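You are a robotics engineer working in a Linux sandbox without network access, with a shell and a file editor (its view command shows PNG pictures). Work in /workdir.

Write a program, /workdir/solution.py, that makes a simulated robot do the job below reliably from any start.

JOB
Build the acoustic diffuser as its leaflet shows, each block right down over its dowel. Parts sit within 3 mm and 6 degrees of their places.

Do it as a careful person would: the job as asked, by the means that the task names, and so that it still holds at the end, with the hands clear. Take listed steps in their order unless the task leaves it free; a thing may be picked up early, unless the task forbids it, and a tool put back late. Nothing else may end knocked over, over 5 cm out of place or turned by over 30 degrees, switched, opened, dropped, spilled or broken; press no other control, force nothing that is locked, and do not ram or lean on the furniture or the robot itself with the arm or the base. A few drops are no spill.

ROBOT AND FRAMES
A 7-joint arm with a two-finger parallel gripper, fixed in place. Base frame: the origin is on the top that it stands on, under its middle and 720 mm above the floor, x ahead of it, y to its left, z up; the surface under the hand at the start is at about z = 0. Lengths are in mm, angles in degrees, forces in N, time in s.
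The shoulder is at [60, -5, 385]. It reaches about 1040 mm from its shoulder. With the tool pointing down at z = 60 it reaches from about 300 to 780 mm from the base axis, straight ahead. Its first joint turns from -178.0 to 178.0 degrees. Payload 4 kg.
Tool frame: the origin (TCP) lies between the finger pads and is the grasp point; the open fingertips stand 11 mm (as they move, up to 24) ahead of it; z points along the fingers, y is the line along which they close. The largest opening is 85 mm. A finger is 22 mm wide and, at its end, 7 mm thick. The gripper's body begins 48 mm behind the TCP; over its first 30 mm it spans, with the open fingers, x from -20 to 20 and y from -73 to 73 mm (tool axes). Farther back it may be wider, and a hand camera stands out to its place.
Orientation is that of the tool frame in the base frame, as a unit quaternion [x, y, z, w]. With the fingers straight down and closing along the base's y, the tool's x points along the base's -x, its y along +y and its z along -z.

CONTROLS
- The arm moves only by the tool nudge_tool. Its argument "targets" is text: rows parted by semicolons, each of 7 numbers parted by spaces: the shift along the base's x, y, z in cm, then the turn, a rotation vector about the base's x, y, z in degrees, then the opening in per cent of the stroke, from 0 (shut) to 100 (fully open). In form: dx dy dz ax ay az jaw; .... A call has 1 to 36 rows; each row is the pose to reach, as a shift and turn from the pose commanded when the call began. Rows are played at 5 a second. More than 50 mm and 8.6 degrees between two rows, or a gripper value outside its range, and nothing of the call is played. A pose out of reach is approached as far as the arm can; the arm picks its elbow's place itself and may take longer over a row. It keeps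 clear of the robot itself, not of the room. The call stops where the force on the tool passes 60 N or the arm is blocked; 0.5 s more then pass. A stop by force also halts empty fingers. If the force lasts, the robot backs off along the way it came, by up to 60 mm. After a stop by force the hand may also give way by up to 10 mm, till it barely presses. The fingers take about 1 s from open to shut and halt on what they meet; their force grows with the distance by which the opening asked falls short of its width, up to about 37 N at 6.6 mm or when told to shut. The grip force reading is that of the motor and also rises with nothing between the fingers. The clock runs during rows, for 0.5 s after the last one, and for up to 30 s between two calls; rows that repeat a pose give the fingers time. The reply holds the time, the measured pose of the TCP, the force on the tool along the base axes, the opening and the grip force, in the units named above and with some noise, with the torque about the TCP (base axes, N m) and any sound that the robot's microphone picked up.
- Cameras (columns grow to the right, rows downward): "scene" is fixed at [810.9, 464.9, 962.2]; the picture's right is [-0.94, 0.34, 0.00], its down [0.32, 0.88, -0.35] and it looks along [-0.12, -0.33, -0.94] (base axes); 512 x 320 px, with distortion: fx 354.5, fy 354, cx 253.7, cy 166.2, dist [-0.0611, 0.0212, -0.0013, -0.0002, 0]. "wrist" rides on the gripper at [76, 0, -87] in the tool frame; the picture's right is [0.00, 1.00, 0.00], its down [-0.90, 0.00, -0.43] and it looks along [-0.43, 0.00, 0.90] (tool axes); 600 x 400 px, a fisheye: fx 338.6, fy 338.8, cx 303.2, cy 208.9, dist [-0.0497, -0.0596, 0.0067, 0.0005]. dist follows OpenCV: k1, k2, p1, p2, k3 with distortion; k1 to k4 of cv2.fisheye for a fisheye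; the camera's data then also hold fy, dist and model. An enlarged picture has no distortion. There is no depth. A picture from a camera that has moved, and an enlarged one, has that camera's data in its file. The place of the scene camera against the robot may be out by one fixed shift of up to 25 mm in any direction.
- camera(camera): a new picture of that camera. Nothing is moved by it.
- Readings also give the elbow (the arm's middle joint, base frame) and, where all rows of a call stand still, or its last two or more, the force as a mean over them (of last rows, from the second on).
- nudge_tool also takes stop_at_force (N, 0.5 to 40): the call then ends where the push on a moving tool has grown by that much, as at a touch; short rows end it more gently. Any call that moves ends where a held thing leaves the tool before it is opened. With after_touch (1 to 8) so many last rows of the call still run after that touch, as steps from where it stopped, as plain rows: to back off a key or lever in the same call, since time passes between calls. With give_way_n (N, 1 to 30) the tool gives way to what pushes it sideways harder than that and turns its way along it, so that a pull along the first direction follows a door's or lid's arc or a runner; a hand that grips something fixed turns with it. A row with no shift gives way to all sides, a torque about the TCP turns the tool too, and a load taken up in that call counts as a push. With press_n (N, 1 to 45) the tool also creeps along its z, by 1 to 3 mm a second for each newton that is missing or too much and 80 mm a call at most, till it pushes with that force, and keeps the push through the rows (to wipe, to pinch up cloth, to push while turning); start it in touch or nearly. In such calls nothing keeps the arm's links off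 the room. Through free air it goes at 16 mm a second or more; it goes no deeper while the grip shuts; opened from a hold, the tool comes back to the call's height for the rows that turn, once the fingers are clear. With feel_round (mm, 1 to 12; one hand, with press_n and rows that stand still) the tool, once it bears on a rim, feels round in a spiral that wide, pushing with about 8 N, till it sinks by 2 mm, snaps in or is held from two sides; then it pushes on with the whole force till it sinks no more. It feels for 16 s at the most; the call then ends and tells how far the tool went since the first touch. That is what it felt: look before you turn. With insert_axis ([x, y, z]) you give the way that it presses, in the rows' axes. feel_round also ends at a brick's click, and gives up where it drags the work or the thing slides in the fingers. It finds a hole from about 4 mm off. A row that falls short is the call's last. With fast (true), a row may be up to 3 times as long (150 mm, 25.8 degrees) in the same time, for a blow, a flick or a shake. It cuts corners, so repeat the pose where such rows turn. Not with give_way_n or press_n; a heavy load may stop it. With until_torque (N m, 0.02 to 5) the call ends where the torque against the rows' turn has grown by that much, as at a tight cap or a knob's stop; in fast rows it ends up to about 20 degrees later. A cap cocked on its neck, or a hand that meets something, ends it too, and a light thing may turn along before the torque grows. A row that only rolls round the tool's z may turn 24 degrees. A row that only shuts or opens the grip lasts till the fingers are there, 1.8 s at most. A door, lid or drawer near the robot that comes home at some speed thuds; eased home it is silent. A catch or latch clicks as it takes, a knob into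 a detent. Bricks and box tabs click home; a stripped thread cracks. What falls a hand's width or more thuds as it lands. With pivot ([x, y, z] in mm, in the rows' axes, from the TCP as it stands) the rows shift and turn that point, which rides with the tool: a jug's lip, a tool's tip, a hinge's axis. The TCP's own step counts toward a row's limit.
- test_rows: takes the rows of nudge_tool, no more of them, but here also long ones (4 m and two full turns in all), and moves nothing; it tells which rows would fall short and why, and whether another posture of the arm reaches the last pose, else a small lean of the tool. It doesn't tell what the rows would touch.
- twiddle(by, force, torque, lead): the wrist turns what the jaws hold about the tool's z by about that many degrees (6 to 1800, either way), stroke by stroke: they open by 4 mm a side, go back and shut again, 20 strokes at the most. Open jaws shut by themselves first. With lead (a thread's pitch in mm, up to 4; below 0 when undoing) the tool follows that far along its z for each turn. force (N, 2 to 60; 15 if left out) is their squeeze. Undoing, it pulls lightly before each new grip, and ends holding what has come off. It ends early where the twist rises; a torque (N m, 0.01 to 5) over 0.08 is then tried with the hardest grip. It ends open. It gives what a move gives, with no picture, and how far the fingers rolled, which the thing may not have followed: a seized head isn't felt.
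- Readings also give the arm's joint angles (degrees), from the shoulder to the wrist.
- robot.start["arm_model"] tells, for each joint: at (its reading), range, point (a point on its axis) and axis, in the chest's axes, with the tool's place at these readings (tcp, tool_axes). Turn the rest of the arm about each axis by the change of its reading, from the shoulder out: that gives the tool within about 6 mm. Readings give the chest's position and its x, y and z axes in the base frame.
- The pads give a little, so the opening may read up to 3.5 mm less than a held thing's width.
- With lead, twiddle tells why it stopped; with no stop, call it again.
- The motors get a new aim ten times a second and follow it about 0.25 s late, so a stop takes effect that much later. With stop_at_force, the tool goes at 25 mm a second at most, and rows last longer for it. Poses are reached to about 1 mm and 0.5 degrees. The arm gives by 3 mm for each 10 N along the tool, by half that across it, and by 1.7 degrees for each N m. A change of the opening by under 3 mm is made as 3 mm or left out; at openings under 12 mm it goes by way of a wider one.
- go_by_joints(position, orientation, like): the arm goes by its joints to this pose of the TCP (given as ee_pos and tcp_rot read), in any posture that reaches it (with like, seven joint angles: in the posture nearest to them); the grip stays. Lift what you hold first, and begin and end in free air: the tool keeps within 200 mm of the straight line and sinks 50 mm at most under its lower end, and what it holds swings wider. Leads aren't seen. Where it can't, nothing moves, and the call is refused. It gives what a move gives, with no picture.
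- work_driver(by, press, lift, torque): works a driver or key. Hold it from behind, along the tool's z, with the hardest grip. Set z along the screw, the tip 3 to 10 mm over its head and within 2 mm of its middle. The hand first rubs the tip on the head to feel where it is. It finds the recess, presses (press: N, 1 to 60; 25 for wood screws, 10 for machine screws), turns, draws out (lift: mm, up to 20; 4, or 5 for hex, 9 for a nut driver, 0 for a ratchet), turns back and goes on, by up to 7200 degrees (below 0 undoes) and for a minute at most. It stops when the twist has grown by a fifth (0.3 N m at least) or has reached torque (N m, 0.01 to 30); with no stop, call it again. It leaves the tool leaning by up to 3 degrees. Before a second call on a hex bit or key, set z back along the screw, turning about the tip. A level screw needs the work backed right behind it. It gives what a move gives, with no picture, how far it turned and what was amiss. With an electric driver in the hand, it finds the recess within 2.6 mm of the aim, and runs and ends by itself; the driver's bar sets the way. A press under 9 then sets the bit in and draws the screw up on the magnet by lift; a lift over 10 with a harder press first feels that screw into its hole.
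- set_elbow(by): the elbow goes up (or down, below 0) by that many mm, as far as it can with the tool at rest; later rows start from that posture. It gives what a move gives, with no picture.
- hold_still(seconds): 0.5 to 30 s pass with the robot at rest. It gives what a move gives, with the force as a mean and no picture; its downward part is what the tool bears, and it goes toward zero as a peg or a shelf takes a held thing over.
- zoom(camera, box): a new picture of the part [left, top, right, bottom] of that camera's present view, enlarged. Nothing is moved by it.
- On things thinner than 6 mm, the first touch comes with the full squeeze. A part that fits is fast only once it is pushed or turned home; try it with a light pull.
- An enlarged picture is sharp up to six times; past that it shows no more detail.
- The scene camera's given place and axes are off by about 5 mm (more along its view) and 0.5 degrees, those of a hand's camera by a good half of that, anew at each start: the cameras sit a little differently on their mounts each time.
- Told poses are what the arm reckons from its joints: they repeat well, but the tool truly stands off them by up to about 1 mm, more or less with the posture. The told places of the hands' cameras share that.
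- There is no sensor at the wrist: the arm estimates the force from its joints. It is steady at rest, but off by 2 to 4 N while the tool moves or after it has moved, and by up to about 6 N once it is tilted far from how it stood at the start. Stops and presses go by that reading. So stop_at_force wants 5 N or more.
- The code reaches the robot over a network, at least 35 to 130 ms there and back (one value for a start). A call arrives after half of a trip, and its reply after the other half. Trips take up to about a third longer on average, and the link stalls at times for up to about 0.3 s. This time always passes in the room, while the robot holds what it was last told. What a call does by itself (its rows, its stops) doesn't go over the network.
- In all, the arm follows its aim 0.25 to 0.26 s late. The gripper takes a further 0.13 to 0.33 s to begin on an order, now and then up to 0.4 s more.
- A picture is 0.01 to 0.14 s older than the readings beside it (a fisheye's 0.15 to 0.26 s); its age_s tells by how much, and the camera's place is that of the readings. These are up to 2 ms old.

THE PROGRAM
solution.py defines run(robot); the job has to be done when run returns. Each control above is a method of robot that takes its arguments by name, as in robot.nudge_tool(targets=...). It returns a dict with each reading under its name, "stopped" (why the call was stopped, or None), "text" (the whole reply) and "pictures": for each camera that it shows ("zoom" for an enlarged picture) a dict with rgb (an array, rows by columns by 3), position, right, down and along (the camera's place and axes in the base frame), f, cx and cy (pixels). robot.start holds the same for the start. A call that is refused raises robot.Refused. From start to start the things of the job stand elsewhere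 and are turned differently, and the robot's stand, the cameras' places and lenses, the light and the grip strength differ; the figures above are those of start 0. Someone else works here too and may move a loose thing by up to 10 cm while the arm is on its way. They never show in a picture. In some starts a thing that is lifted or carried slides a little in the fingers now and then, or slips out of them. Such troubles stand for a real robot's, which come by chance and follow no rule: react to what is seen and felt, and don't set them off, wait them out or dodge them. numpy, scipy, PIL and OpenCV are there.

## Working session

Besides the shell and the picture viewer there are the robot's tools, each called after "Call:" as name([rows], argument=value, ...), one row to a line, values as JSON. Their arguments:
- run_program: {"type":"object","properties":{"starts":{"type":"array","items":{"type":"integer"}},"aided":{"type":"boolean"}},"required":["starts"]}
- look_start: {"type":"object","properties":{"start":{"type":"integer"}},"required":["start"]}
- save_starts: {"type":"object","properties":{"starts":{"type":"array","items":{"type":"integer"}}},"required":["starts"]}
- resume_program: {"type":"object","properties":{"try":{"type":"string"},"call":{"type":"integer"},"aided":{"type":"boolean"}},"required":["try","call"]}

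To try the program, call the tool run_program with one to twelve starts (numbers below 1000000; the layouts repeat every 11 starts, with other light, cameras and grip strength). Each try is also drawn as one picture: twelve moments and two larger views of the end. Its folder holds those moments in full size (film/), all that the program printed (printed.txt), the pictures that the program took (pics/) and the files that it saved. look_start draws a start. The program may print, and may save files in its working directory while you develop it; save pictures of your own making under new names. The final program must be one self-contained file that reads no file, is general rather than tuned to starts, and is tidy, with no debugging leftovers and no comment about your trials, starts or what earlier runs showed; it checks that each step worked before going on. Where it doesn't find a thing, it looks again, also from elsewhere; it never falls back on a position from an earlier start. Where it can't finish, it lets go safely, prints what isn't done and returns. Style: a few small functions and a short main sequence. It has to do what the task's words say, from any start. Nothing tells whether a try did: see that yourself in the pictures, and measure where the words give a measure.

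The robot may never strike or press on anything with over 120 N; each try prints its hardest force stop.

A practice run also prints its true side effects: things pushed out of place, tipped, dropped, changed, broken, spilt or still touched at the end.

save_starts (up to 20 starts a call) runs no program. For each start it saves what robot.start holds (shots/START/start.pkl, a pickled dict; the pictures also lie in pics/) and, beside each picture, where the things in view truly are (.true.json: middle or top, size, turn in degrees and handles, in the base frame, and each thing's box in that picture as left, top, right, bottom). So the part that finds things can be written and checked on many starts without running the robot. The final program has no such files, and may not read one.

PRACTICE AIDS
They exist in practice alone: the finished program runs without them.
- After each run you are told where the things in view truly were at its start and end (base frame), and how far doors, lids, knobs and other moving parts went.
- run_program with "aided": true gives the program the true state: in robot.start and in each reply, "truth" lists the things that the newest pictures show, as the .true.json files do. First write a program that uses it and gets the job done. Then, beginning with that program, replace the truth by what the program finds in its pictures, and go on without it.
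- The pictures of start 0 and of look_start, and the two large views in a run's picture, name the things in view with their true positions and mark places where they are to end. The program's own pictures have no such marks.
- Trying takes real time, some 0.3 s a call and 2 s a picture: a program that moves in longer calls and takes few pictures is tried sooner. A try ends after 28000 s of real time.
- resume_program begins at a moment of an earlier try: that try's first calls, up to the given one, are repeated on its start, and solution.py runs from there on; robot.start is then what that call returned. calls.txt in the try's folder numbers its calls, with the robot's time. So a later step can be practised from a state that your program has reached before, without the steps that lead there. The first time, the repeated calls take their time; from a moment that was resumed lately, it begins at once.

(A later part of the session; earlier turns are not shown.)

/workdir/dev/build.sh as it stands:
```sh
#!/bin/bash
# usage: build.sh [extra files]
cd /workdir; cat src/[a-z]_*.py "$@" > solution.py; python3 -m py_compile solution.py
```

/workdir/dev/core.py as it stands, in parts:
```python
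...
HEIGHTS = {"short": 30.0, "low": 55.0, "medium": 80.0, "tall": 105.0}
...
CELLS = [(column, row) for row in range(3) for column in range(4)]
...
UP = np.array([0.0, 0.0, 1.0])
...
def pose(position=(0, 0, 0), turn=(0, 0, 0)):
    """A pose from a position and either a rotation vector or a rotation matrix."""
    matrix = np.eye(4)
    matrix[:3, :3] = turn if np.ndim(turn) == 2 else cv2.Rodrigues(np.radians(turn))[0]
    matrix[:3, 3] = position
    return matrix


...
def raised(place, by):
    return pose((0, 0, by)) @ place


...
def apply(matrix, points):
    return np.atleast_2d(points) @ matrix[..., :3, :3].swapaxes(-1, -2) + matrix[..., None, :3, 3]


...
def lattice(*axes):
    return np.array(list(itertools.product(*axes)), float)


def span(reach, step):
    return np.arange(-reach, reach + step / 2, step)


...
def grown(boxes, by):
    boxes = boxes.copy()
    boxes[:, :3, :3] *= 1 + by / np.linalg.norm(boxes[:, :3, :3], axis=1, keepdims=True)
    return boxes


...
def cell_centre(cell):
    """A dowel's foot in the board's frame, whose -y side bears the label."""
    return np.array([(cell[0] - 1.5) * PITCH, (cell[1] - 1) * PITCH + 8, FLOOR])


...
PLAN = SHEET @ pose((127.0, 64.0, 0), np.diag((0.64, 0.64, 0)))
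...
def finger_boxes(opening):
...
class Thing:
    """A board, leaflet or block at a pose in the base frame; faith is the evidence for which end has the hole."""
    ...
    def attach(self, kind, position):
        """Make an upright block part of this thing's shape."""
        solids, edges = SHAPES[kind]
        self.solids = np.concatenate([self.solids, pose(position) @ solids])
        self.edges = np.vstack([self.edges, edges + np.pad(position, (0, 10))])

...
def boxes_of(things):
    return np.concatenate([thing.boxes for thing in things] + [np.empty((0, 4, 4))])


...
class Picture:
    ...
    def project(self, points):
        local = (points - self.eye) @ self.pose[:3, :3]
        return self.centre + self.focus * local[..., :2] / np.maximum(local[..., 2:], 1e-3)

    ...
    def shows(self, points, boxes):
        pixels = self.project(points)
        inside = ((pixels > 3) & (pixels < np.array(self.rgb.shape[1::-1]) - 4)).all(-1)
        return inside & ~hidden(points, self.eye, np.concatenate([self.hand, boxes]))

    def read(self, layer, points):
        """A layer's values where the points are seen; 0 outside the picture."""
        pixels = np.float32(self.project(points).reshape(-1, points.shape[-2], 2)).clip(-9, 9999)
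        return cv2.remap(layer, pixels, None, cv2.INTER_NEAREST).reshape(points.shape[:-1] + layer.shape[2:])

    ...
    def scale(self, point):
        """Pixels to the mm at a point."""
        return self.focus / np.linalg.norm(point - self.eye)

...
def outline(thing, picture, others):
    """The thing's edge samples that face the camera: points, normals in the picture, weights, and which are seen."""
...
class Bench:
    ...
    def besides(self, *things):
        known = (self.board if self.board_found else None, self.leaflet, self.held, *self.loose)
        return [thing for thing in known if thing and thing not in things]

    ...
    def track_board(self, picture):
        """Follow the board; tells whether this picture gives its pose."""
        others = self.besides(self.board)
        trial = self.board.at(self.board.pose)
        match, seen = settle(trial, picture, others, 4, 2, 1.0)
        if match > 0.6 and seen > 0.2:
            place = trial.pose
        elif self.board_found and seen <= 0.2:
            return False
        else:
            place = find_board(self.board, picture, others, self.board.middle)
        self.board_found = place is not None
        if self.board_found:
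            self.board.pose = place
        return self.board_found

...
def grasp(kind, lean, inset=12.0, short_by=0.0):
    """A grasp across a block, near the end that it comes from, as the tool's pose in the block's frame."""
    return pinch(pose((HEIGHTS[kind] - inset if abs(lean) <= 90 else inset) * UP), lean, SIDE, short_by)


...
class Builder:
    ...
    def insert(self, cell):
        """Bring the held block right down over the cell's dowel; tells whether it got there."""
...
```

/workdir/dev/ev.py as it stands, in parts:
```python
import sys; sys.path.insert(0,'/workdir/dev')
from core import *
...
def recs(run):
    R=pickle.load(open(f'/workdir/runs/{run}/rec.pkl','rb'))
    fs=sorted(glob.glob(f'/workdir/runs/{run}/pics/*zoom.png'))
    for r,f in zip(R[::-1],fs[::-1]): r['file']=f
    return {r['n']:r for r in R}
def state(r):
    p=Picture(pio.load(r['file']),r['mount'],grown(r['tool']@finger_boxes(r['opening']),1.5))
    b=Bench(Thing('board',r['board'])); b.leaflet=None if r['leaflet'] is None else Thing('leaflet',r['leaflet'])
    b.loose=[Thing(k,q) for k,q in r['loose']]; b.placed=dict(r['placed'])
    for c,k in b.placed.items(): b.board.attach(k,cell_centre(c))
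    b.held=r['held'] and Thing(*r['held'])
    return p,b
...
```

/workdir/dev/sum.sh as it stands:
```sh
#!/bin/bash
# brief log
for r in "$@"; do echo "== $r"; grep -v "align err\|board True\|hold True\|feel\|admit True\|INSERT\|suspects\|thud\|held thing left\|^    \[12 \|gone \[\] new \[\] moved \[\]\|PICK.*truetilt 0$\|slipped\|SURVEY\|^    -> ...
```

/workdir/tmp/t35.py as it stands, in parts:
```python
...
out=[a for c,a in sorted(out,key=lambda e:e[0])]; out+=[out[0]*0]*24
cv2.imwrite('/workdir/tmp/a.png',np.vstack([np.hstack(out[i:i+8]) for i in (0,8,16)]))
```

Call:
run_program(starts=[1049,1064,1094,1026,1073,1090,1114,1017,1039,1010,1044])

```text
start 1049: the program ran to its end; ended at 410 s after 256 calls; force stops 0; side effects: none; picture: runs/030_start1049/film.png
truly, at the start (base frame, mm): diffuser board middle [602.0, 112.0, 17.0], turned 57.0 degrees; short diffuser block middle [804.0, 110.0, 15.0], turned 124.0 degrees; short diffuser block middle [694.0, 279.0, 15.0], turned -55.0 degrees; short diffuser block middle [855.0, -5.0, 15.0], turned 117.0 degrees; low diffuser block middle [670.0, 354.0, 28.0], turned 153.0 degrees; low diffuser block middle [746.0, 31.0, 28.0], turned 120.0 degrees; low diffuser block middle [511.0, 373.0, 28.0], turned 155.0 degrees; medium diffuser block middle [554.0, 272.0, 40.0], turned 147.0 degrees; medium diffuser block middle [773.0, -63.0, 40.0], turned -101.0 degrees; medium diffuser block middle [468.0, 175.0, 40.0], turned 148.0 degrees; tall diffuser block middle [648.0, -61.0, 53.0], turned 133.0 degrees; tall diffuser block middle [382.0, 257.0, 53.0], turned -83.0 degrees; tall diffuser block middle [700.0, -33.0, 53.0], turned 136.0 degrees; diffuser leaflet middle [432.0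, -70.0, 133.0], turned 135.0 degrees
truly, at the end (base frame, mm): diffuser board middle [602.0, 112.0, 17.0], turned 57.0 degrees; short diffuser block middle [627.0, 166.0, 35.0], turned 57.0 degrees; short diffuser block middle [597.0, 46.0, 35.0], turned -32.0 degrees; short diffuser block middle [552.0, 121.0, 35.0], turned 147.0 degrees; low diffuser block middle [639.0, 112.0, 48.0], turned 148.0 degrees; low diffuser block middle [594.0, 187.0, 48.0], turned -123.0 degrees; low diffuser block middle [585.0, 100.0, 48.0], turned 58.0 degrees; medium diffuser block middle [531.0, 88.0, 60.0], turned 147.0 degrees; medium diffuser block middle [606.0, 133.0, 60.0], turned -122.0 degrees; medium diffuser block middle [618.0, 79.0, 60.0], turned 148.0 degrees; tall diffuser block middle [565.0, 67.0, 73.0], turned 58.0 degrees; tall diffuser block middle [660.0, 145.0, 73.0], turned -32.0 degrees; tall diffuser block middle [574.0, 154.0, 73.0], turned 148.0 degrees; diffuser leaflet middle [432.0, -70.0, 133.0], turned 135.0 degrees

start 1064: the program ran to its end; ended at 426 s after 259 calls; force stops 0; side effects: none; picture: runs/030_start1064/film.png
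truly, at the start (base frame, mm): diffuser board middle [679.0, 166.0, 17.0], turned 45.0 degrees; short diffuser block middle [847.0, 81.0, 15.0], turned 144.0 degrees; short diffuser block middle [703.0, 334.0, 15.0], turned -167.0 degrees; short diffuser block middle [833.0, -28.0, 15.0], turned 100.0 degrees; low diffuser block middle [605.0, 418.0, 28.0], turned 70.0 degrees; low diffuser block middle [729.0, 19.0, 28.0], turned -121.0 degrees; low diffuser block middle [537.0, 376.0, 28.0], turned 156.0 degrees; medium diffuser block middle [479.0, 112.0, 40.0], turned 158.0 degrees; medium diffuser block middle [749.0, -59.0, 40.0], turned 123.0 degrees; medium diffuser block middle [519.0, 258.0, 40.0], turned 120.0 degrees; tall diffuser block middle [639.0, -43.0, 53.0], turned 155.0 degrees; tall diffuser block middle [366.0, 198.0, 53.0], turned 162.0 degrees; tall diffuser block middle [721.0, -121.0, 53.0], turned 136.0 degrees; diffuser leaflet middle [423.0, -59.0, 133.0], turned 136.0 degrees; white jumper lead middle [351.0, 334.0, 3.0]; white jumper plug middle [445.0, 403.0, 7.0], turned 135.0 degrees
truly, at the end (base frame, mm): diffuser board middle [679.0, 166.0, 17.0], turned 45.0 degrees; short diffuser block middle [660.0, 102.0, 35.0], turned -135.0 degrees; short diffuser block middle [715.0, 213.0, 35.0], turned -44.0 degrees; short diffuser block middle [632.0, 185.0, 35.0], turned 45.0 degrees; low diffuser block middle [660.0, 158.0, 48.0], turned -45.0 degrees; low diffuser block middle [687.0, 241.0, 48.0], turned -45.0 degrees; low diffuser block middle [715.0, 158.0, 48.0], turned 45.0 degrees; medium diffuser block middle [687.0, 186.0, 60.0], turned -135.0 degrees; medium diffuser block middle [687.0, 130.0, 60.0], turned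 135.0 degrees; medium diffuser block middle [605.0, 158.0, 60.0], turned 135.0 degrees; tall diffuser block middle [632.0, 130.0, 73.0], turned 135.0 degrees; tall diffuser block middle [742.0, 186.0, 73.0], turned 136.0 degrees; tall diffuser block middle [660.0, 213.0, 73.0], turned -45.0 degrees; diffuser leaflet middle [423.0, -59.0, 133.0], turned 136.0 degrees

start 1094: the program ran to its end; ended at 435 s after 264 calls; force stops 0; side effects: none; picture: runs/030_start1094/film.png
truly, at the start (base frame, mm): diffuser board middle [669.0, -359.0, 17.0], turned -89.0 degrees; short diffuser block middle [595.0, -501.0, 15.0], turned 101.0 degrees; short diffuser block middle [632.0, -129.0, 15.0], turned 166.0 degrees; short diffuser block middle [676.0, -518.0, 15.0], turned 92.0 degrees; low diffuser block middle [491.0, -224.0, 28.0], turned 97.0 degrees; low diffuser block middle [429.0, -426.0, 28.0], turned 110.0 degrees; low diffuser block middle [569.0, -83.0, 28.0], turned 92.0 degrees; medium diffuser block middle [591.0, -210.0, 40.0], turned 114.0 degrees; medium diffuser block middle [553.0, -572.0, 40.0], turned 4.0 degrees; medium diffuser block middle [461.0, -328.0, 40.0], turned 28.0 degrees; tall diffuser block middle [478.0, -496.0, 53.0], turned 102.0 degrees; tall diffuser block middle [466.0, -74.0, 53.0], turned -108.0 degrees; tall diffuser block middle [437.0, -603.0, 53.0], turned 129.0 degrees; white jumper plug middle [600.0, -30.0, 7.0], turned 90.0 degrees; white jumper lead middle [485.0, -12.0, 3.0]; white jumper plug middle [599.0, 6.0, 7.0], turned 90.0 degrees
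truly, at the end (base frame, mm): diffuser board middle [669.0, -359.0, 17.0], turned -89.0 degrees; short diffuser block middle [716.0, -338.0, 35.0], turned -180.0 degrees; short diffuser block middle [638.0, -300.0, 35.0], turned 91.0 degrees; short diffuser block middle [678.0, -417.0, 35.0], turned 1.0 degrees; low diffuser block middle [717.0, -417.0, 48.0], turned -89.0 degrees; low diffuser block middle [638.0, -378.0, 48.0], turned -179.0 degrees; low diffuser block middle [677.0, -339.0, 48.0], turned 91.0 degrees; medium diffuser block middle [638.0, -339.0, 60.0], turned -179.0 degrees; medium diffuser block middle [678.0, -378.0, 60.0], turned 91.0 degrees; medium diffuser block middle [716.0, -300.0, 60.0], turned 91.0 degrees; tall diffuser block middle [717.0, -378.0, 73.0], turned -179.0 degrees; tall diffuser block middle [677.0, -300.0, 73.0], turned -89.0 degrees; tall diffuser block middle [639.0, -418.0, 73.0], turned -180.0 degrees

start 1026: the program ran to its end; ended at 430 s after 281 calls; force stops 0; side effects: none; picture: runs/030_start1026/film.png
truly, at the start (base frame, mm): diffuser board middle [637.0, 147.0, 17.0], turned 134.0 degrees; short diffuser block middle [764.0, 202.0, 15.0], turned 156.0 degrees; short diffuser block middle [733.0, 293.0, 15.0], turned -34.0 degrees; short diffuser block middle [841.0, 121.0, 15.0], turned 163.0 degrees; low diffuser block middle [747.0, 429.0, 28.0], turned 126.0 degrees; low diffuser block middle [734.0, 30.0, 28.0], turned 89.0 degrees; low diffuser block middle [455.0, 204.0, 28.0], turned 158.0 degrees; medium diffuser block middle [542.0, 284.0, 40.0], turned 137.0 degrees; medium diffuser block middle [786.0, -25.0, 40.0], turned 142.0 degrees; medium diffuser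 block middle [506.0, 239.0, 40.0], turned 138.0 degrees; tall diffuser block middle [673.0, -18.0, 53.0], turned 166.0 degrees; tall diffuser block middle [389.0, 275.0, 53.0], turned 116.0 degrees; tall diffuser block middle [725.0, -87.0, 53.0], turned 124.0 degrees; diffuser leaflet middle [466.0, -40.0, 133.0], turned 137.0 degrees; white jumper plug middle [445.0, 403.0, 7.0], turned 135.0 degrees; white jumper lead middle [351.0, 334.0, 3.0]
truly, at the end (base frame, mm): diffuser board middle [637.0, 148.0, 17.0], turned 134.0 degrees; short diffuser block middle [700.0, 127.0, 35.0], turned 135.0 degrees; short diffuser block middle [590.0, 184.0, 35.0], turned -45.0 degrees; short diffuser block middle [617.0, 100.0, 35.0], turned -136.0 degrees; low diffuser block middle [563.0, 157.0, 48.0], turned 135.0 degrees; low diffuser block middle [645.0, 128.0, 48.0], turned 135.0 degrees; low diffuser block middle [646.0, 183.0, 48.0], turned 134.0 degrees; medium diffuser block middle [645.0, 73.0, 60.0], turned 135.0 degrees; medium diffuser block middle [673.0, 155.0, 60.0], turned 134.0 degrees; medium diffuser block middle [618.0, 156.0, 60.0], turned 135.0 degrees; tall diffuser block middle [590.0, 129.0, 73.0], turned -135.0 degrees; tall diffuser block middle [618.0, 211.0, 73.0], turned 134.0 degrees; tall diffuser block middle [672.0, 100.0, 73.0], turned 135.0 degrees; diffuser leaflet middle [466.0, -40.0, 133.0], turned 137.0 degrees

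start 1073: the program ran to its end; ended at 441 s after 266 calls; force stops 0; side effects: none; picture: runs/030_start1073/film.png
truly, at the start (base frame, mm): diffuser board middle [636.0, 178.0, 17.0], turned 50.0 degrees; short diffuser block middle [532.0, 362.0, 15.0], turned -163.0 degrees; short diffuser block middle [406.0, 315.0, 15.0], turned -112.0 degrees; short diffuser block middle [616.0, 376.0, 15.0], turned -142.0 degrees; low diffuser block middle [355.0, 75.0, 28.0], turned -112.0 degrees; low diffuser block middle [679.0, 333.0, 28.0], turned -126.0 degrees; low diffuser block middle [418.0, 26.0, 28.0], turned -168.0 degrees; medium diffuser block middle [421.0, 227.0, 40.0], turned -129.0 degrees; medium diffuser block middle [774.0, 378.0, 40.0], turned 70.0 degrees; medium diffuser block middle [531.0, 50.0, 40.0], turned 148.0 degrees; tall diffuser block middle [740.0, 286.0, 53.0], turned -129.0 degrees; tall diffuser block middle [484.0, -35.0, 53.0], turned 48.0 degrees; tall diffuser block middle [775.0, 239.0, 53.0], turned -140.0 degrees; voice chain chart middle [328.0, -441.0, 133.0], turned -135.0 degrees; white jumper lead middle [373.0, -73.0, 3.0]; red jumper lead middle [315.0, -131.0, 3.0]
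truly, at the end (base frame, mm): diffuser board middle [636.0, 178.0, 17.0], turned 50.0 degrees; short diffuser block middle [588.0, 193.0, 35.0], turned -130.0 degrees; short diffuser block middle [668.0, 228.0, 35.0], turned 140.0 degrees; short diffuser block middle [622.0, 114.0, 35.0], turned 50.0 degrees; low diffuser block middle [673.0, 173.0, 48.0], turned -130.0 degrees; low diffuser block middle [638.0, 253.0, 48.0], turned 50.0 degrees; low diffuser block middle [617.0, 168.0, 48.0], turned -130.0 degrees; medium diffuser block middle [563.0, 164.0, 60.0], turned -130.0 degrees; medium diffuser block middle [647.0, 143.0, 60.0], turned 50.0 degrees; medium diffuser block middle [643.0, 199.0, 60.0], turned 139.0 degrees; tall diffuser block middle [613.0, 224.0, 73.0], turned -130.0 degrees; tall diffuser block middle [698.0, 203.0, 73.0], turned 140.0 degrees; tall diffuser block middle [592.0, 139.0, 73.0], turned 140.0 degrees; diffuser leaflet middle [775.0, 24.0, 133.0], turned -137.0 degrees

start 1090: the program ran to its end; ended at 458 s after 270 calls; force stops 0; side effects: none; picture: runs/030_start1090/film.png
truly, at the start (base frame, mm): diffuser board middle [649.0, 157.0, 17.0], turned 46.0 degrees; short diffuser block middle [804.0, 203.0, 15.0], turned -31.0 degrees; short diffuser block middle [686.0, 318.0, 15.0], turned 164.0 degrees; short diffuser block middle [856.0, 74.0, 15.0], turned 173.0 degrees; low diffuser block middle [528.0, 228.0, 28.0], turned 175.0 degrees; low diffuser block middle [750.0, 38.0, 28.0], turned -47.0 degrees; low diffuser block middle [457.0, 318.0, 28.0], turned 99.0 degrees; medium diffuser block middle [508.0, 89.0, 40.0], turned 127.0 degrees; medium diffuser block middle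 [793.0, -60.0, 40.0], turned -95.0 degrees; medium diffuser block middle [397.0, 272.0, 40.0], turned 11.0 degrees; tall diffuser block middle [685.0, -21.0, 53.0], turned 168.0 degrees; tall diffuser block middle [343.0, 104.0, 53.0], turned -87.0 degrees; tall diffuser block middle [712.0, -127.0, 53.0], turned 120.0 degrees; diffuser leaflet middle [485.0, -122.0, 133.0], turned 136.0 degrees
truly, at the end (base frame, mm): diffuser board middle [649.0, 157.0, 17.0], turned 46.0 degrees; short diffuser block middle [630.0, 94.0, 35.0], turned -44.0 degrees; short diffuser block middle [684.0, 205.0, 35.0], turned 136.0 degrees; short diffuser block middle [602.0, 177.0, 35.0], turned -134.0 degrees; low diffuser block middle [656.0, 232.0, 48.0], turned -45.0 degrees; low diffuser block middle [630.0, 149.0, 48.0], turned -135.0 degrees; low diffuser block middle [685.0, 150.0, 48.0], turned 45.0 degrees; medium diffuser block middle [574.0, 149.0, 60.0], turned -135.0 degrees; medium diffuser block middle [657.0, 122.0, 60.0], turned -45.0 degrees; medium diffuser block middle [657.0, 177.0, 60.0], turned 46.0 degrees; tall diffuser block middle [712.0, 177.0, 73.0], turned -134.0 degrees; tall diffuser block middle [629.0, 204.0, 73.0], turned 136.0 degrees; tall diffuser block middle [602.0, 121.0, 73.0], turned 46.0 degrees; diffuser leaflet middle [485.0, -122.0, 133.0], turned 136.0 degrees

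start 1114: the program ran to its end; ended at 573 s after 321 calls; force stops 0; side effects: none; picture: runs/030_start1114/film.png
truly, at the start (base frame, mm): diffuser board middle [637.0, 147.0, 17.0], turned 134.0 degrees; short diffuser block middle [764.0, 202.0, 15.0], turned 156.0 degrees; short diffuser block middle [733.0, 293.0, 15.0], turned -34.0 degrees; short diffuser block middle [841.0, 121.0, 15.0], turned 163.0 degrees; low diffuser block middle [747.0, 429.0, 28.0], turned 126.0 degrees; low diffuser block middle [734.0, 30.0, 28.0], turned 89.0 degrees; low diffuser block middle [455.0, 204.0, 28.0], turned 158.0 degrees; medium diffuser block middle [542.0, 284.0, 40.0], turned 137.0 degrees; medium diffuser block middle [786.0, -25.0, 40.0], turned 142.0 degrees; medium diffuser block middle [506.0, 239.0, 40.0], turned 138.0 degrees; tall diffuser block middle [673.0, -18.0, 53.0], turned 166.0 degrees; tall diffuser block middle [389.0, 275.0, 53.0], turned 116.0 degrees; tall diffuser block middle [725.0, -87.0, 53.0], turned 124.0 degrees; white jumper lead middle [351.0, 334.0, 3.0]; red jumper lead middle [293.0, 392.0, 3.0]; white jumper plug middle [420.0, 428.0, 7.0], turned 135.0 degrees
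truly, at the end (base frame, mm): diffuser board middle [637.0, 147.0, 17.0], turned 134.0 degrees; short diffuser block middle [590.0, 184.0, 35.0], turned 135.0 degrees; short diffuser block middle [700.0, 127.0, 35.0], turned -46.0 degrees; short diffuser block middle [617.0, 100.0, 35.0], turned -136.0 degrees; low diffuser block middle [562.0, 156.0, 48.0], turned 135.0 degrees; low diffuser block middle [645.0, 128.0, 48.0], turned -136.0 degrees; low diffuser block middle [645.0, 183.0, 48.0], turned 135.0 degrees; medium diffuser block middle [644.0, 73.0, 60.0], turned 134.0 degrees; medium diffuser block middle [673.0, 155.0, 60.0], turned 134.0 degrees; medium diffuser block middle [618.0, 156.0, 60.0], turned 135.0 degrees; tall diffuser block middle [589.0, 129.0, 73.0], turned -135.0 degrees; tall diffuser block middle [618.0, 211.0, 73.0], turned 134.0 degrees; tall diffuser block middle [672.0, 100.0, 73.0], turned 134.0 degrees; diffuser leaflet middle [466.0, -40.0, 133.0], turned 137.0 degrees

start 1017: the program ran to its end; ended at 456 s after 275 calls; force stops 0; side effects: none; picture: runs/030_start1017/film.png
truly, at the start (base frame, mm): diffuser board middle [669.0, -359.0, 17.0], turned -89.0 degrees; short diffuser block middle [595.0, -502.0, 15.0], turned 101.0 degrees; short diffuser block middle [631.0, -130.0, 15.0], turned 166.0 degrees; short diffuser block middle [676.0, -518.0, 15.0], turned 92.0 degrees; low diffuser block middle [491.0, -225.0, 28.0], turned 97.0 degrees; low diffuser block middle [429.0, -426.0, 28.0], turned 110.0 degrees; low diffuser block middle [569.0, -83.0, 28.0], turned 92.0 degrees; medium diffuser block middle [591.0, -211.0, 40.0], turned 114.0 degrees; medium diffuser block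 middle [553.0, -573.0, 40.0], turned 4.0 degrees; medium diffuser block middle [461.0, -328.0, 40.0], turned 28.0 degrees; tall diffuser block middle [478.0, -497.0, 53.0], turned 102.0 degrees; tall diffuser block middle [466.0, -75.0, 53.0], turned -108.0 degrees; tall diffuser block middle [437.0, -603.0, 53.0], turned 129.0 degrees; white jumper plug middle [599.0, -30.0, 7.0], turned 90.0 degrees; white jumper lead middle [485.0, -12.0, 3.0]; white jumper plug middle [599.0, 6.0, 7.0], turned 90.0 degrees
truly, at the end (base frame, mm): diffuser board middle [669.0, -358.0, 17.0], turned -89.0 degrees; short diffuser block middle [716.0, -337.0, 35.0], turned -179.0 degrees; short diffuser block middle [637.0, -300.0, 35.0], turned 91.0 degrees; short diffuser block middle [678.0, -416.0, 35.0], turned 1.0 degrees; low diffuser block middle [717.0, -416.0, 48.0], turned -89.0 degrees; low diffuser block middle [638.0, -378.0, 48.0], turned -179.0 degrees; low diffuser block middle [677.0, -338.0, 48.0], turned 91.0 degrees; medium diffuser block middle [638.0, -339.0, 60.0], turned -179.0 degrees; medium diffuser block middle [677.0, -377.0, 60.0], turned 91.0 degrees; medium diffuser block middle [715.0, -298.0, 60.0], turned 91.0 degrees; tall diffuser block middle [716.0, -376.0, 73.0], turned -179.0 degrees; tall diffuser block middle [676.0, -299.0, 73.0], turned -89.0 degrees; tall diffuser block middle [639.0, -417.0, 73.0], turned -179.0 degrees

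start 1039: the program ran to its end; ended at 619 s after 354 calls; force stops 0; side effects: none; picture: runs/030_start1039/film.png
truly, at the start (base frame, mm): diffuser board middle [669.0, -359.0, 17.0], turned -89.0 degrees; short diffuser block middle [595.0, -501.0, 15.0], turned 101.0 degrees; short diffuser block middle [632.0, -129.0, 15.0], turned 166.0 degrees; short diffuser block middle [676.0, -518.0, 15.0], turned 92.0 degrees; low diffuser block middle [491.0, -224.0, 28.0], turned 97.0 degrees; low diffuser block middle [429.0, -426.0, 28.0], turned 110.0 degrees; low diffuser block middle [569.0, -83.0, 28.0], turned 92.0 degrees; medium diffuser block middle [591.0, -210.0, 40.0], turned 114.0 degrees; medium diffuser block middle [553.0, -572.0, 40.0], turned 4.0 degrees; medium diffuser block middle [461.0, -328.0, 40.0], turned 28.0 degrees; tall diffuser block middle [478.0, -496.0, 53.0], turned 102.0 degrees; tall diffuser block middle [466.0, -74.0, 53.0], turned -108.0 degrees; tall diffuser block middle [437.0, -603.0, 53.0], turned 129.0 degrees; white jumper plug middle [600.0, -30.0, 7.0], turned 90.0 degrees; white jumper lead middle [485.0, -12.0, 3.0]; white jumper plug middle [599.0, 6.0, 7.0], turned 90.0 degrees
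truly, at the end (base frame, mm): diffuser board middle [669.0, -359.0, 17.0], turned -89.0 degrees; short diffuser block middle [716.0, -339.0, 35.0], turned -180.0 degrees; short diffuser block middle [637.0, -300.0, 35.0], turned 91.0 degrees; short diffuser block middle [678.0, -417.0, 35.0], turned 1.0 degrees; low diffuser block middle [717.0, -417.0, 48.0], turned -89.0 degrees; low diffuser block middle [638.0, -379.0, 48.0], turned -179.0 degrees; low diffuser block middle [677.0, -339.0, 48.0], turned -179.0 degrees; medium diffuser block middle [638.0, -339.0, 60.0], turned -179.0 degrees; medium diffuser block middle [678.0, -378.0, 60.0], turned 91.0 degrees; medium diffuser block middle [716.0, -300.0, 60.0], turned 91.0 degrees; tall diffuser block middle [717.0, -378.0, 73.0], turned -180.0 degrees; tall diffuser block middle [677.0, -300.0, 73.0], turned -90.0 degrees; tall diffuser block middle [639.0, -418.0, 73.0], turned 90.0 degrees

start 1010: the program ran to its end; ended at 440 s after 261 calls; force stops 0; side effects: none; picture: runs/030_start1010/film.png
truly, at the start (base frame, mm): diffuser board middle [705.0, 221.0, 17.0], turned 59.0 degrees; short diffuser block middle [690.0, 21.0, 15.0], turned 142.0 degrees; short diffuser block middle [532.0, 316.0, 15.0], turned 145.0 degrees; short diffuser block middle [844.0, 80.0, 15.0], turned 104.0 degrees; low diffuser block middle [489.0, 367.0, 28.0], turned 155.0 degrees; low diffuser block middle [589.0, 62.0, 28.0], turned 129.0 degrees; low diffuser block middle [436.0, 322.0, 28.0], turned -53.0 degrees; medium diffuser block middle [502.0, 221.0, 40.0], turned 113.0 degrees; medium diffuser block middle [788.0, -28.0, 40.0], turned 125.0 degrees; medium diffuser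 block middle [488.0, 112.0, 40.0], turned -122.0 degrees; tall diffuser block middle [720.0, -68.0, 53.0], turned 147.0 degrees; tall diffuser block middle [343.0, 154.0, 53.0], turned -24.0 degrees; tall diffuser block middle [751.0, -139.0, 53.0], turned -170.0 degrees; diffuser leaflet middle [468.0, -99.0, 133.0], turned 137.0 degrees; white jumper lead middle [351.0, 334.0, 3.0]; white jumper plug middle [445.0, 403.0, 7.0], turned 135.0 degrees
truly, at the end (base frame, mm): diffuser board middle [705.0, 221.0, 17.0], turned 59.0 degrees; short diffuser block middle [655.0, 229.0, 35.0], turned -121.0 degrees; short diffuser block middle [728.0, 276.0, 35.0], turned -121.0 degrees; short diffuser block middle [702.0, 155.0, 35.0], turned 59.0 degrees; low diffuser block middle [695.0, 296.0, 48.0], turned -121.0 degrees; low diffuser block middle [742.0, 222.0, 48.0], turned -121.0 degrees; low diffuser block middle [688.0, 209.0, 48.0], turned -121.0 degrees; medium diffuser block middle [634.0, 196.0, 60.0], turned 149.0 degrees; medium diffuser block middle [721.0, 189.0, 60.0], turned 149.0 degrees; medium diffuser block middle [708.0, 242.0, 60.0], turned -121.0 degrees; tall diffuser block middle [675.0, 263.0, 73.0], turned -31.0 degrees; tall diffuser block middle [668.0, 175.0, 73.0], turned -121.0 degrees; tall diffuser block middle [762.0, 256.0, 73.0], turned -121.0 degrees

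start 1044: the program ran to its end; ended at 495 s after 290 calls; force stops 0; side effects: none; picture: runs/030_start1044/film.png
truly, at the start (base frame, mm): diffuser board middle [539.0, 238.0, 17.0], turned -151.0 degrees; short diffuser block middle [609.0, 408.0, 15.0], turned -140.0 degrees; short diffuser block middle [417.0, 125.0, 15.0], turned 131.0 degrees; short diffuser block middle [583.0, 465.0, 15.0], turned -121.0 degrees; low diffuser block middle [346.0, 101.0, 28.0], turned -128.0 degrees; low diffuser block middle [702.0, 333.0, 28.0], turned -32.0 degrees; low diffuser block middle [441.0, 64.0, 28.0], turned -151.0 degrees; medium diffuser block middle [604.0, 89.0, 40.0], turned -142.0 degrees; medium diffuser block middle [750.0, 388.0, 40.0], turned -96.0 degrees; medium diffuser block middle [555.0, 22.0, 40.0], turned 154.0 degrees; tall diffuser block middle [716.0, 162.0, 53.0], turned -146.0 degrees; tall diffuser block middle [483.0, 2.0, 53.0], turned 111.0 degrees; tall diffuser block middle [779.0, 316.0, 53.0], turned -149.0 degrees; diffuser leaflet middle [808.0, 34.0, 133.0], turned -135.0 degrees; white jumper lead middle [373.0, -73.0, 3.0]; white jumper plug middle [304.0, 21.0, 7.0], turned -135.0 degrees
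truly, at the end (base frame, mm): diffuser board middle [539.0, 238.0, 17.0], turned -151.0 degrees; short diffuser block middle [492.0, 203.0, 35.0], turned -151.0 degrees; short diffuser block middle [579.0, 206.0, 35.0], turned 29.0 degrees; short diffuser block middle [576.0, 293.0, 35.0], turned -61.0 degrees; low diffuser block middle [507.0, 256.0, 48.0], turned 119.0 degrees; low diffuser block middle [560.0, 241.0, 48.0], turned 29.0 degrees; low diffuser block middle [511.0, 168.0, 48.0], turned -151.0 degrees; medium diffuser block middle [613.0, 225.0, 60.0], turned -151.0 degrees; medium diffuser block middle [526.0, 221.0, 60.0], turned -61.0 degrees; medium diffuser block middle [542.0, 275.0, 60.0], turned -151.0 degrees; tall diffuser block middle [473.0, 237.0, 73.0], turned -151.0 degrees; tall diffuser block middle [545.0, 187.0, 73.0], turned -151.0 degrees; tall diffuser block middle [594.0, 259.0, 73.0], turned 119.0 degrees; diffuser leaflet middle [808.0, 34.0, 133.0], turned -135.0 degrees
```

```bash
cd /workdir && for d in runs/030_*; do dev/sum.sh $(basename $d) | grep -v "PICK\|placed x" | cut -c1-200; done; cat > tmp/t37.py <<'E'
import sys; sys.path.insert(0,'/workdir/dev')
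from ev import *
for d in sorted(glob.glob('/workdir/runs/030_*')):
    R=recs(d.split('/')[-1]); r=R[max(R)]
    print(d[-5:],' / '.join(''.join(r['placed'][(c,w)][0] for c in range(4)) for w in (2,1,0)))
R=recs('030_start1064'); r=R[max(R)]; p,b=state(r)
def rect(p,M,w=100,h=90):
    g=np.dstack([*np.meshgrid(np.arange(-w,w,.4),np.arange(h,-h,-.4))]); g=np.dstack([g,g[...,0]*0])
    return cv2.remap(np.uint8(p.rgb[...,::-1]),np.float32(p.project(apply(M,g.reshape(-1,3))).reshape(*g.shape[:2],2)),None,cv2.INTER_CUBIC)
ims=[rect(p,raised(b.board.pose,50))]
best=None
for n,r in R.items():
    q,c=state(r)
    if c.leaflet:
        pts=apply(c.leaflet.pose@PLAN,lattice(span(90,30),span(80,20),[0])); k=q.shows(pts,boxes_of(c.besides(c.leaflet))).mean()*q.scale(pts[0])**.3
        if best is None or k>best[0]: best=(k,q,c)
ims.append(rect(best[1],best[2].leaflet.pose@PLAN))
cv2.imwrite('/workdir/tmp/a.png',np.hstack(ims))
E
python3 tmp/t37.py
```

```text
== 030_start1010
    [50 81s] gone ['short(843.4,80.6,13.8/14 tilt 1)'] new ['short(899.2,63.9,13.6/14 tilt 0)'] moved [] doubted ['short(843.4,80.6,13.8/14 tilt 1)']
[50 81s] TROUBLE in pick: things no longer stand as planned
    [52 84s] gone [] new [] moved ['short(907.6,61.7,12.6/14 tilt 0) by 9'] doubted []
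    [261 440s] inspect True [0.89 1.  ] 
END cpu 53
== 030_start1017
    [275 455s] inspect True [0.86 1.  ] 
END cpu 50
== 030_start1026
    [281 430s] inspect True [0.85 1.  ] 
END cpu 57
== 030_start1039
[62 99s] TROUBLE in fit: the block does not go over its dowel
[69 118s] LEFT short(521.5,-398.0,15.0/-161 tilt 0)
    [177 296s] inspect True [0.29 0.83] 
    [183 310s] fallen m 0.97 medium(461.1,-325.7,40.7/28 tilt 0) true?
    [277 474s] inspect True [0.62 0.83] 
    [283 488s] fallen m 0.95 tall(605.3,-198.6,52.5/80 tilt 0) true?
    [354 619s] inspect True [0.91 1.  ] 
END cpu 100
== 030_start1044
    [87 138s] inspect True [0.24 0.88] 
[88 140s] UNTWIST [155.7, -35.0, 107.5, 108.2, 59.8, 44.0, -49.5]
    [96 163s] fallen m 0.99 low(355.3,109.6,28.4/38 tilt 0) true?
    [290 495s] inspect True [0.83 1.  ] 
END cpu 62
== 030_start1049
    [256 410s] inspect True [0.88 1.  ] 
END cpu 54
== 030_start1064
    [259 426s] inspect True [0.85 1.  ] 
END cpu 54
== 030_start1073
    [266 441s] inspect True [0.85 1.  ] 
END cpu 52
== 030_start1090
    [91 143s] gone ['low(528.2,228.6,27.3/-5 tilt 0)'] new ['low(470.8,213.9,27.8/-3 tilt 0)'] moved [] doubted ['low(528.2,228.6,27.3/-5 tilt 0)']
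[91 143s] TROUBLE in pick: things no longer stand as planned
    [270 458s] inspect True [0.87 1.  ] 
END cpu 57
== 030_start1094
    [264 434s] inspect True [0.9 1. ] 
END cpu 53
== 030_start1114
    [24 46s] gone [] new ['tall(726.4,-86.7,53.7/34 tilt 0)'] moved [] doubted []
    [125 200s] gone ['low(734.2,30.6,26.9/-0 tilt 0)'] new ['low(782.0,35.8,27.0/1 tilt 0)'] moved [] doubted ['low(734.2,30.6,26.9/-0 tilt 0)']
[125 200s] TROUBLE in pick: things no longer stand as planned
    [127 211s] gone [] new [] moved ['low(799.0,38.4,27.7/-89 tilt 0) by 17'] doubted []
[127 211s] TROUBLE in pick: things no longer stand as planned
[142 244s] LEFT low(644.9,358.1,27.5/31 tilt 0)
    [248 428s] inspect True [0.24 0.76] 
    [254 444s] fallen m 0.97 tall(419.6,274.5,53.7/29 tilt 0) true?
    [321 573s] inspect True [0.88 1.  ] 
END cpu 97
t1010 mstl / tlms / smlt
t1017 mstl / tlms / smlt
t1026 mstl / tlms / smlt
t1039 mstl / tlms / smlt
t1044 mstl / tlms / smlt
t1049 mstl / tlms / smlt
t1064 mstl / tlms / smlt
t1073 mstl / tlms / smlt
t1090 mstl / tlms / smlt
t1094 mstl / tlms / smlt
t1114 mstl / tlms / smlt
```

View /workdir/tmp/a.png

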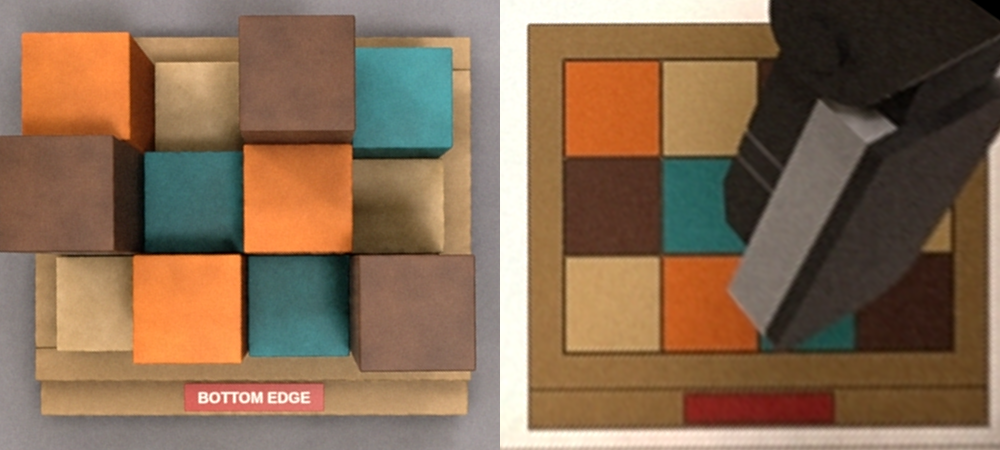

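```bash
cd /workdir && grep -n -B14 "does not go over" runs/030_start1039/log.txt runs/022_start115/log.txt | cut -c1-200
```

```text
runs/030_start1039/log.txt-25-    [45 72s] hold True change [ 0.19  0.09  0.01 -0.03 -0.1  -0.09] m 0.91
runs/030_start1039/log.txt-26-    [45 72s] board True [-0.58 -0.31  0.    0.06 -0.06 -0.14] m [0.98 0.72]
runs/030_start1039/log.txt-27-    [46 73s] align err [ 0.16 -0.46 -0.06  0.19 -0.1   0.21]
runs/030_start1039/log.txt-28-    [47 77s] feel True z 20.5 short 5.3 F [0.0, -0.6, 8.4]
runs/030_start1039/log.txt-29-    [50 80s] admit True [-0.29 -0.31  0.03 -0.05  0.25 90.44]
runs/030_start1039/log.txt-30-[50 80s] PLACED (0, 0)
runs/030_start1039/log.txt-31-[50 80s] PICK short(675.6,-516.9,13.8/2 tilt 0) lean 25 roll 43 grip [-8.49  0.   36.21] blean 25 true?
runs/030_start1039/log.txt-32-    [56 90s] feel True z 34.2 short 0.3 F [0.2, -0.7, 0.4]
runs/030_start1039/log.txt-33-    [58 92s] hold True change [ 1.05 -0.16  1.72  0.03 -0.1   0.  ] m 0.95
runs/030_start1039/log.txt-34-[58 92s] INSERT (3, 1)
runs/030_start1039/log.txt-35-    [60 97s] hold True change [-3.18 -0.04 -1.59  0.01  5.6   0.02] m 0.98
runs/030_start1039/log.txt-36-    [60 97s] board True [-0.95 -0.59 -0.57  0.05  0.06  0.02] m [0.95 0.28]
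runs/030_start1039/log.txt-37-    [62 99s] hold True change [ 1.03  0.47  0.68  0.02 -1.19  0.03] m 1.00
runs/030_start1039/log.txt-38-    [62 99s] board False [-0. -0.  0. -0. -0.  0.] m [0.97 0.18]
runs/030_start1039/log.txt:39:[62 99s] TROUBLE in fit: the block does not go over its dowel
--
runs/022_start115/log.txt-26-    [45 74s] hold True change [ 0.35  0.15  0.1   0.04  0.09 -0.01] m 0.93
runs/022_start115/log.txt-27-    [45 74s] board True [ 0.02  0.18 -0.56 -0.02 -0.08 -0.04] m [0.96 0.75]
runs/022_start115/log.txt-28-    [46 76s] align err [ 0.31  0.28 -0.72  0.09  0.09 -0.18]
runs/022_start115/log.txt-29-    [47 79s] feel True z 20.0 short 4.7 F [-1.5, 2.3, 9.1]
runs/022_start115/log.txt-30-    [50 82s] admit True [ 0.1  -0.31 -0.03 -0.1   0.37 89.95]
runs/022_start115/log.txt-31-[50 82s] PLACED (0, 0)
runs/022_start115/log.txt-32-[50 82s] PICK short(675.9,-517.9,14.5/2 tilt 0) lean 25 roll 43 grip [-8.49  0.   36.21] blean 25 true?
runs/022_start115/log.txt-33-    [56 92s] feel True z 33.9 short 1.3 F [0.2, 0.7, 0.8]
runs/022_start115/log.txt-34-    [58 94s] hold True change [ 0.83 -0.13  2.53 -0.02  0.4  -0.04] m 0.95
runs/022_start115/log.txt-35-[58 94s] INSERT (3, 1)
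runs/022_start115/log.txt-36-    [60 98s] hold True change [ 0.62 -0.22 -0.61 -0.05 -0.4  -0.01] m 1.00
runs/022_start115/log.txt-37-    [60 98s] board True [-0.24 -0.4  -0.78 -0.02  0.19 -0.14] m [0.95 0.31]
runs/022_start115/log.txt-38-    [62 100s] hold True change [-0.15  0.36  0.4   0.02 -0.03  0.09] m 1.00
runs/022_start115/log.txt-39-    [62 100s] board False [ 0.  0.  0.  0. -0.  0.] m [0.99 0.2 ]
runs/022_start115/log.txt:40:[62 100s] TROUBLE in fit: the block does not go over its dowel
```

```bash
cd /workdir && cat > tmp/t38.py <<'E'
import sys; sys.path.insert(0,'/workdir/dev')
from ev import *
R=recs('030_start1039')
W=min((state(r)[0] for r in R.values()),key=lambda p:p.focus); print(W.focus,W.centre,W.rgb.shape)
r=R[62]; p,b=state(r); cam=np.linalg.inv(r['tool'])@p.pose; print(p.focus,p.centre,p.rgb.shape, outline(b.board,p,b.besides(b.board))[3].mean())
rows=['smlt','tlms','mstl']; K={k[0]:k for k in HEIGHTS}
for kind in HEIGHTS:
    board=Thing('board',pose())
    for c in CELLS:
        k=K[rows[c[1]][c[0]]]
        if HEIGHTS[k]<HEIGHTS[kind]: board.attach(k,cell_centre(c))
    for lean in (0,15,25,35):
        res=[]
        for c in CELLS:
            if K[rows[c[1]][c[0]]]!=kind: continue
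            for a in range(0,360,90):
                two=[]
                for h in (HEIGHTS[kind]+25, 19 if kind=='short' else HEIGHTS[kind]-20):
                    t=Thing(kind,pose(cell_centre(c)+h*UP,(0,0,a))); tool=t.pose@grasp(kind,lean)
                    q=copy.copy(W); q.pose=tool@cam; q.hand=grown(tool@finger_boxes(37.),1.5)
                    two.append(outline(board,q,[t])[3].mean())
                res.append(two)
        res=np.array(res); print(kind,lean,'hover',np.sort(res[:,0])[:4],'low',np.sort(res[:,1])[:4])
E
python3 tmp/t38.py
```

```text
322.3 [308.4 322.6] (600, 600, 3)
424.8 [280.6 158.6] (600, 600, 3) 0.18168389955686853
short 0 hover [0.5  0.51 0.53 0.61] low [0.38 0.38 0.48 0.49]
short 15 hover [0.37 0.37 0.48 0.58] low [0.32 0.33 0.36 0.45]
short 25 hover [0.3  0.31 0.36 0.5 ] low [0.29 0.3  0.33 0.42]
short 35 hover [0.25 0.27 0.29 0.44] low [0.25 0.26 0.3  0.41]
low 0 hover [0.42 0.55 0.58 0.66] low [0.42 0.53 0.53 0.63]
low 15 hover [0.45 0.5  0.53 0.6 ] low [0.4  0.49 0.54 0.61]
low 25 hover [0.39 0.44 0.48 0.55] low [0.38 0.42 0.48 0.53]
low 35 hover [0.24 0.27 0.36 0.44] low [0.28 0.3  0.37 0.46]
medium 0 hover [0.45 0.62 0.64 0.65] low [0.45 0.53 0.54 0.57]
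medium 15 hover [0.43 0.45 0.47 0.48] low [0.42 0.46 0.49 0.49]
medium 25 hover [0.36 0.38 0.39 0.43] low [0.36 0.45 0.46 0.5 ]
medium 35 hover [0.24 0.28 0.32 0.33] low [0.23 0.24 0.3  0.34]
tall 0 hover [0.46 0.51 0.63 0.68] low [0.39 0.45 0.55 0.6 ]
tall 15 hover [0.34 0.35 0.45 0.48] low [0.39 0.43 0.45 0.48]
tall 25 hover [0.31 0.32 0.33 0.37] low [0.33 0.35 0.37 0.4 ]
tall 35 hover [0.24 0.25 0.26 0.31] low [0.2  0.22 0.23 0.34]
```

```bash
cd /workdir && python3 - <<'E'
p='src/d_bench.py'; s=open(p).read()
old='''        """Follow the board; tells whether this picture gives its pose."""
'''
new='''        """Follow the board; tells whether this picture gives its pose. Behind a held block, a clear corner will do."""
'''
assert old in s; s=s.replace(old,new)
old="        if match > 0.6 and seen > 0.2:\n"
new="        if (match > 0.6 and seen > 0.2) or (self.held and match > 0.85 and seen > 0.1):\n"
assert old in s; s=s.replace(old,new)
open(p,'w').write(s)
E
cat src/[a-z]_*.py > dev/core.py; awk 'length>120' src/*.py; grep -h "feel False" runs/030_*/log.txt runs/022_*/log.txt | awk '{print $6}' | sort -n | awk '{printf "%s ",$1}'; echo; grep -h "admit" runs/030_*/log.txt runs/022_*/log.txt | grep -c True;  grep -h "admit False" runs/030_*/log.txt runs/022_*/log.txt; grep -h "hold False" runs/030_*/log.txt runs/022_*/log.txt; grep -h "STOP\|sound\|heard" runs/030_*/log.txt runs/022_*/log.txt | cut -c1-150 | sed 's/\[[0-9 s]*\]//' | sort | uniq -c | sort -rn | head -20
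```

```text
-0.3 -0.1 -0.0 0.0 0.2 0.2 0.3 0.4 0.4 0.4 0.5 0.9 1.4 9.8 18.8 19.1 19.5 19.5 19.6 19.7 19.8 19.8 19.9 19.9 20.0 20.0 20.0 20.0 20.1 20.1 20.1 20.1 20.1 20.1 20.1 20.1 20.1 20.2 20.2 20.2 20.2 20.2 20.2 20.2 20.2 20.2 20.3 20.3 20.3 20.3 20.3 20.3 20.3 20.3 20.4 20.4 20.4 20.4 20.4 20.4 20.4 20.5 20.5 20.5 20.5 20.5 20.6 20.6 20.6 20.6 20.6 20.6 20.6 20.7 20.7 20.7 20.8 20.9 20.9 21.0 21.1 21.4 21.4 21.7 22.0 22.1 24.4 28.8 29.1 29.4 29.7 29.7 29.7 29.7 29.8 29.8 29.8 30.1 30.1 30.2 30.2 30.3 30.3 30.3 30.3 30.3 30.4 30.4 30.5 30.5 30.5 30.5 30.7 30.8 30.9 31.0 31.2 31.7 32.2 
254
      9      heard: thud
      1      STOP stopped in row 9: the held thing left the tool; the commanded pose is now the measured one pos [596.5, 217.3, 228.5] F [-0.3, 1.3,
      1      STOP stopped in row 9: the held thing left the tool; the commanded pose is now the measured one pos [496.9, 258.8, 254.9] F [-0.2, 1.3,
      1      STOP stopped in row 8: the held thing left the tool; the commanded pose is now the measured one pos [672.6, 185.8, 226.4] F [0.8, -0.5,
      1      STOP stopped in row 8: the held thing left the tool; the commanded pose is now the measured one pos [460.8, 268.4, 253.1] F [-0.9, -2.0
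      1      STOP stopped in row 7: the held thing left the tool; the commanded pose is now the measured one pos [686.5, 341.4, 231.2] F [-0.4, 0.2,
      1      STOP stopped in row 7: the held thing left the tool; the commanded pose is now the measured one pos [494.8, -559.8, 255.1] F [2.2, -1.8
      1      STOP stopped in row 5: the held thing left the tool; the commanded pose is now the measured one pos [647.7, -66.7, 253.3] F [0.2, -1.7,
      1      STOP stopped in row 5: the held thing left the tool; the commanded pose is now the measured one pos [618.9, 75.9, 257.0] F [1.1, 1.6, 1
      1      STOP stopped in row 5: the held thing left the tool; the commanded pose is now the measured one pos [476.8, -326.9, 229.1] F [-1.4, -2.
      1      STOP stopped in row 4: the held thing left the tool; the commanded pose is now the measured one pos [715.4, 161.8, 242.4] F [-0.4, 0.1,
      1      STOP stopped in row 4: the held thing left the tool; the commanded pose is now the measured one pos [346.0, 101.9, 182.8] F [1.5, 0.1, -
      1      STOP stopped in row 1: the held thing left the tool; the commanded pose is now the measured one pos [796.9, 42.7, 60.3] F [-0.1, 0.2, 1
      1      STOP stopped in row 13: the held thing left the tool; the commanded pose is now the measured on pos [635.5, -235.8, 258.4] F [1.5, 0.9,
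      1      STOP stopped in row 12: the held thing left the tool; the commanded pose is now the measured on pos [629.5, 195.5, 182.1] F [0.4, -0.6,
      1      STOP stopped in row 10: the held thing left the tool; the commanded pose is now the measured on pos [828.3, 135.4, 180.4] F [-1.1, 1.2, 
```

```bash
cd /workdir && dev/build.sh dev/log1.py
```

```text
(no output)
```

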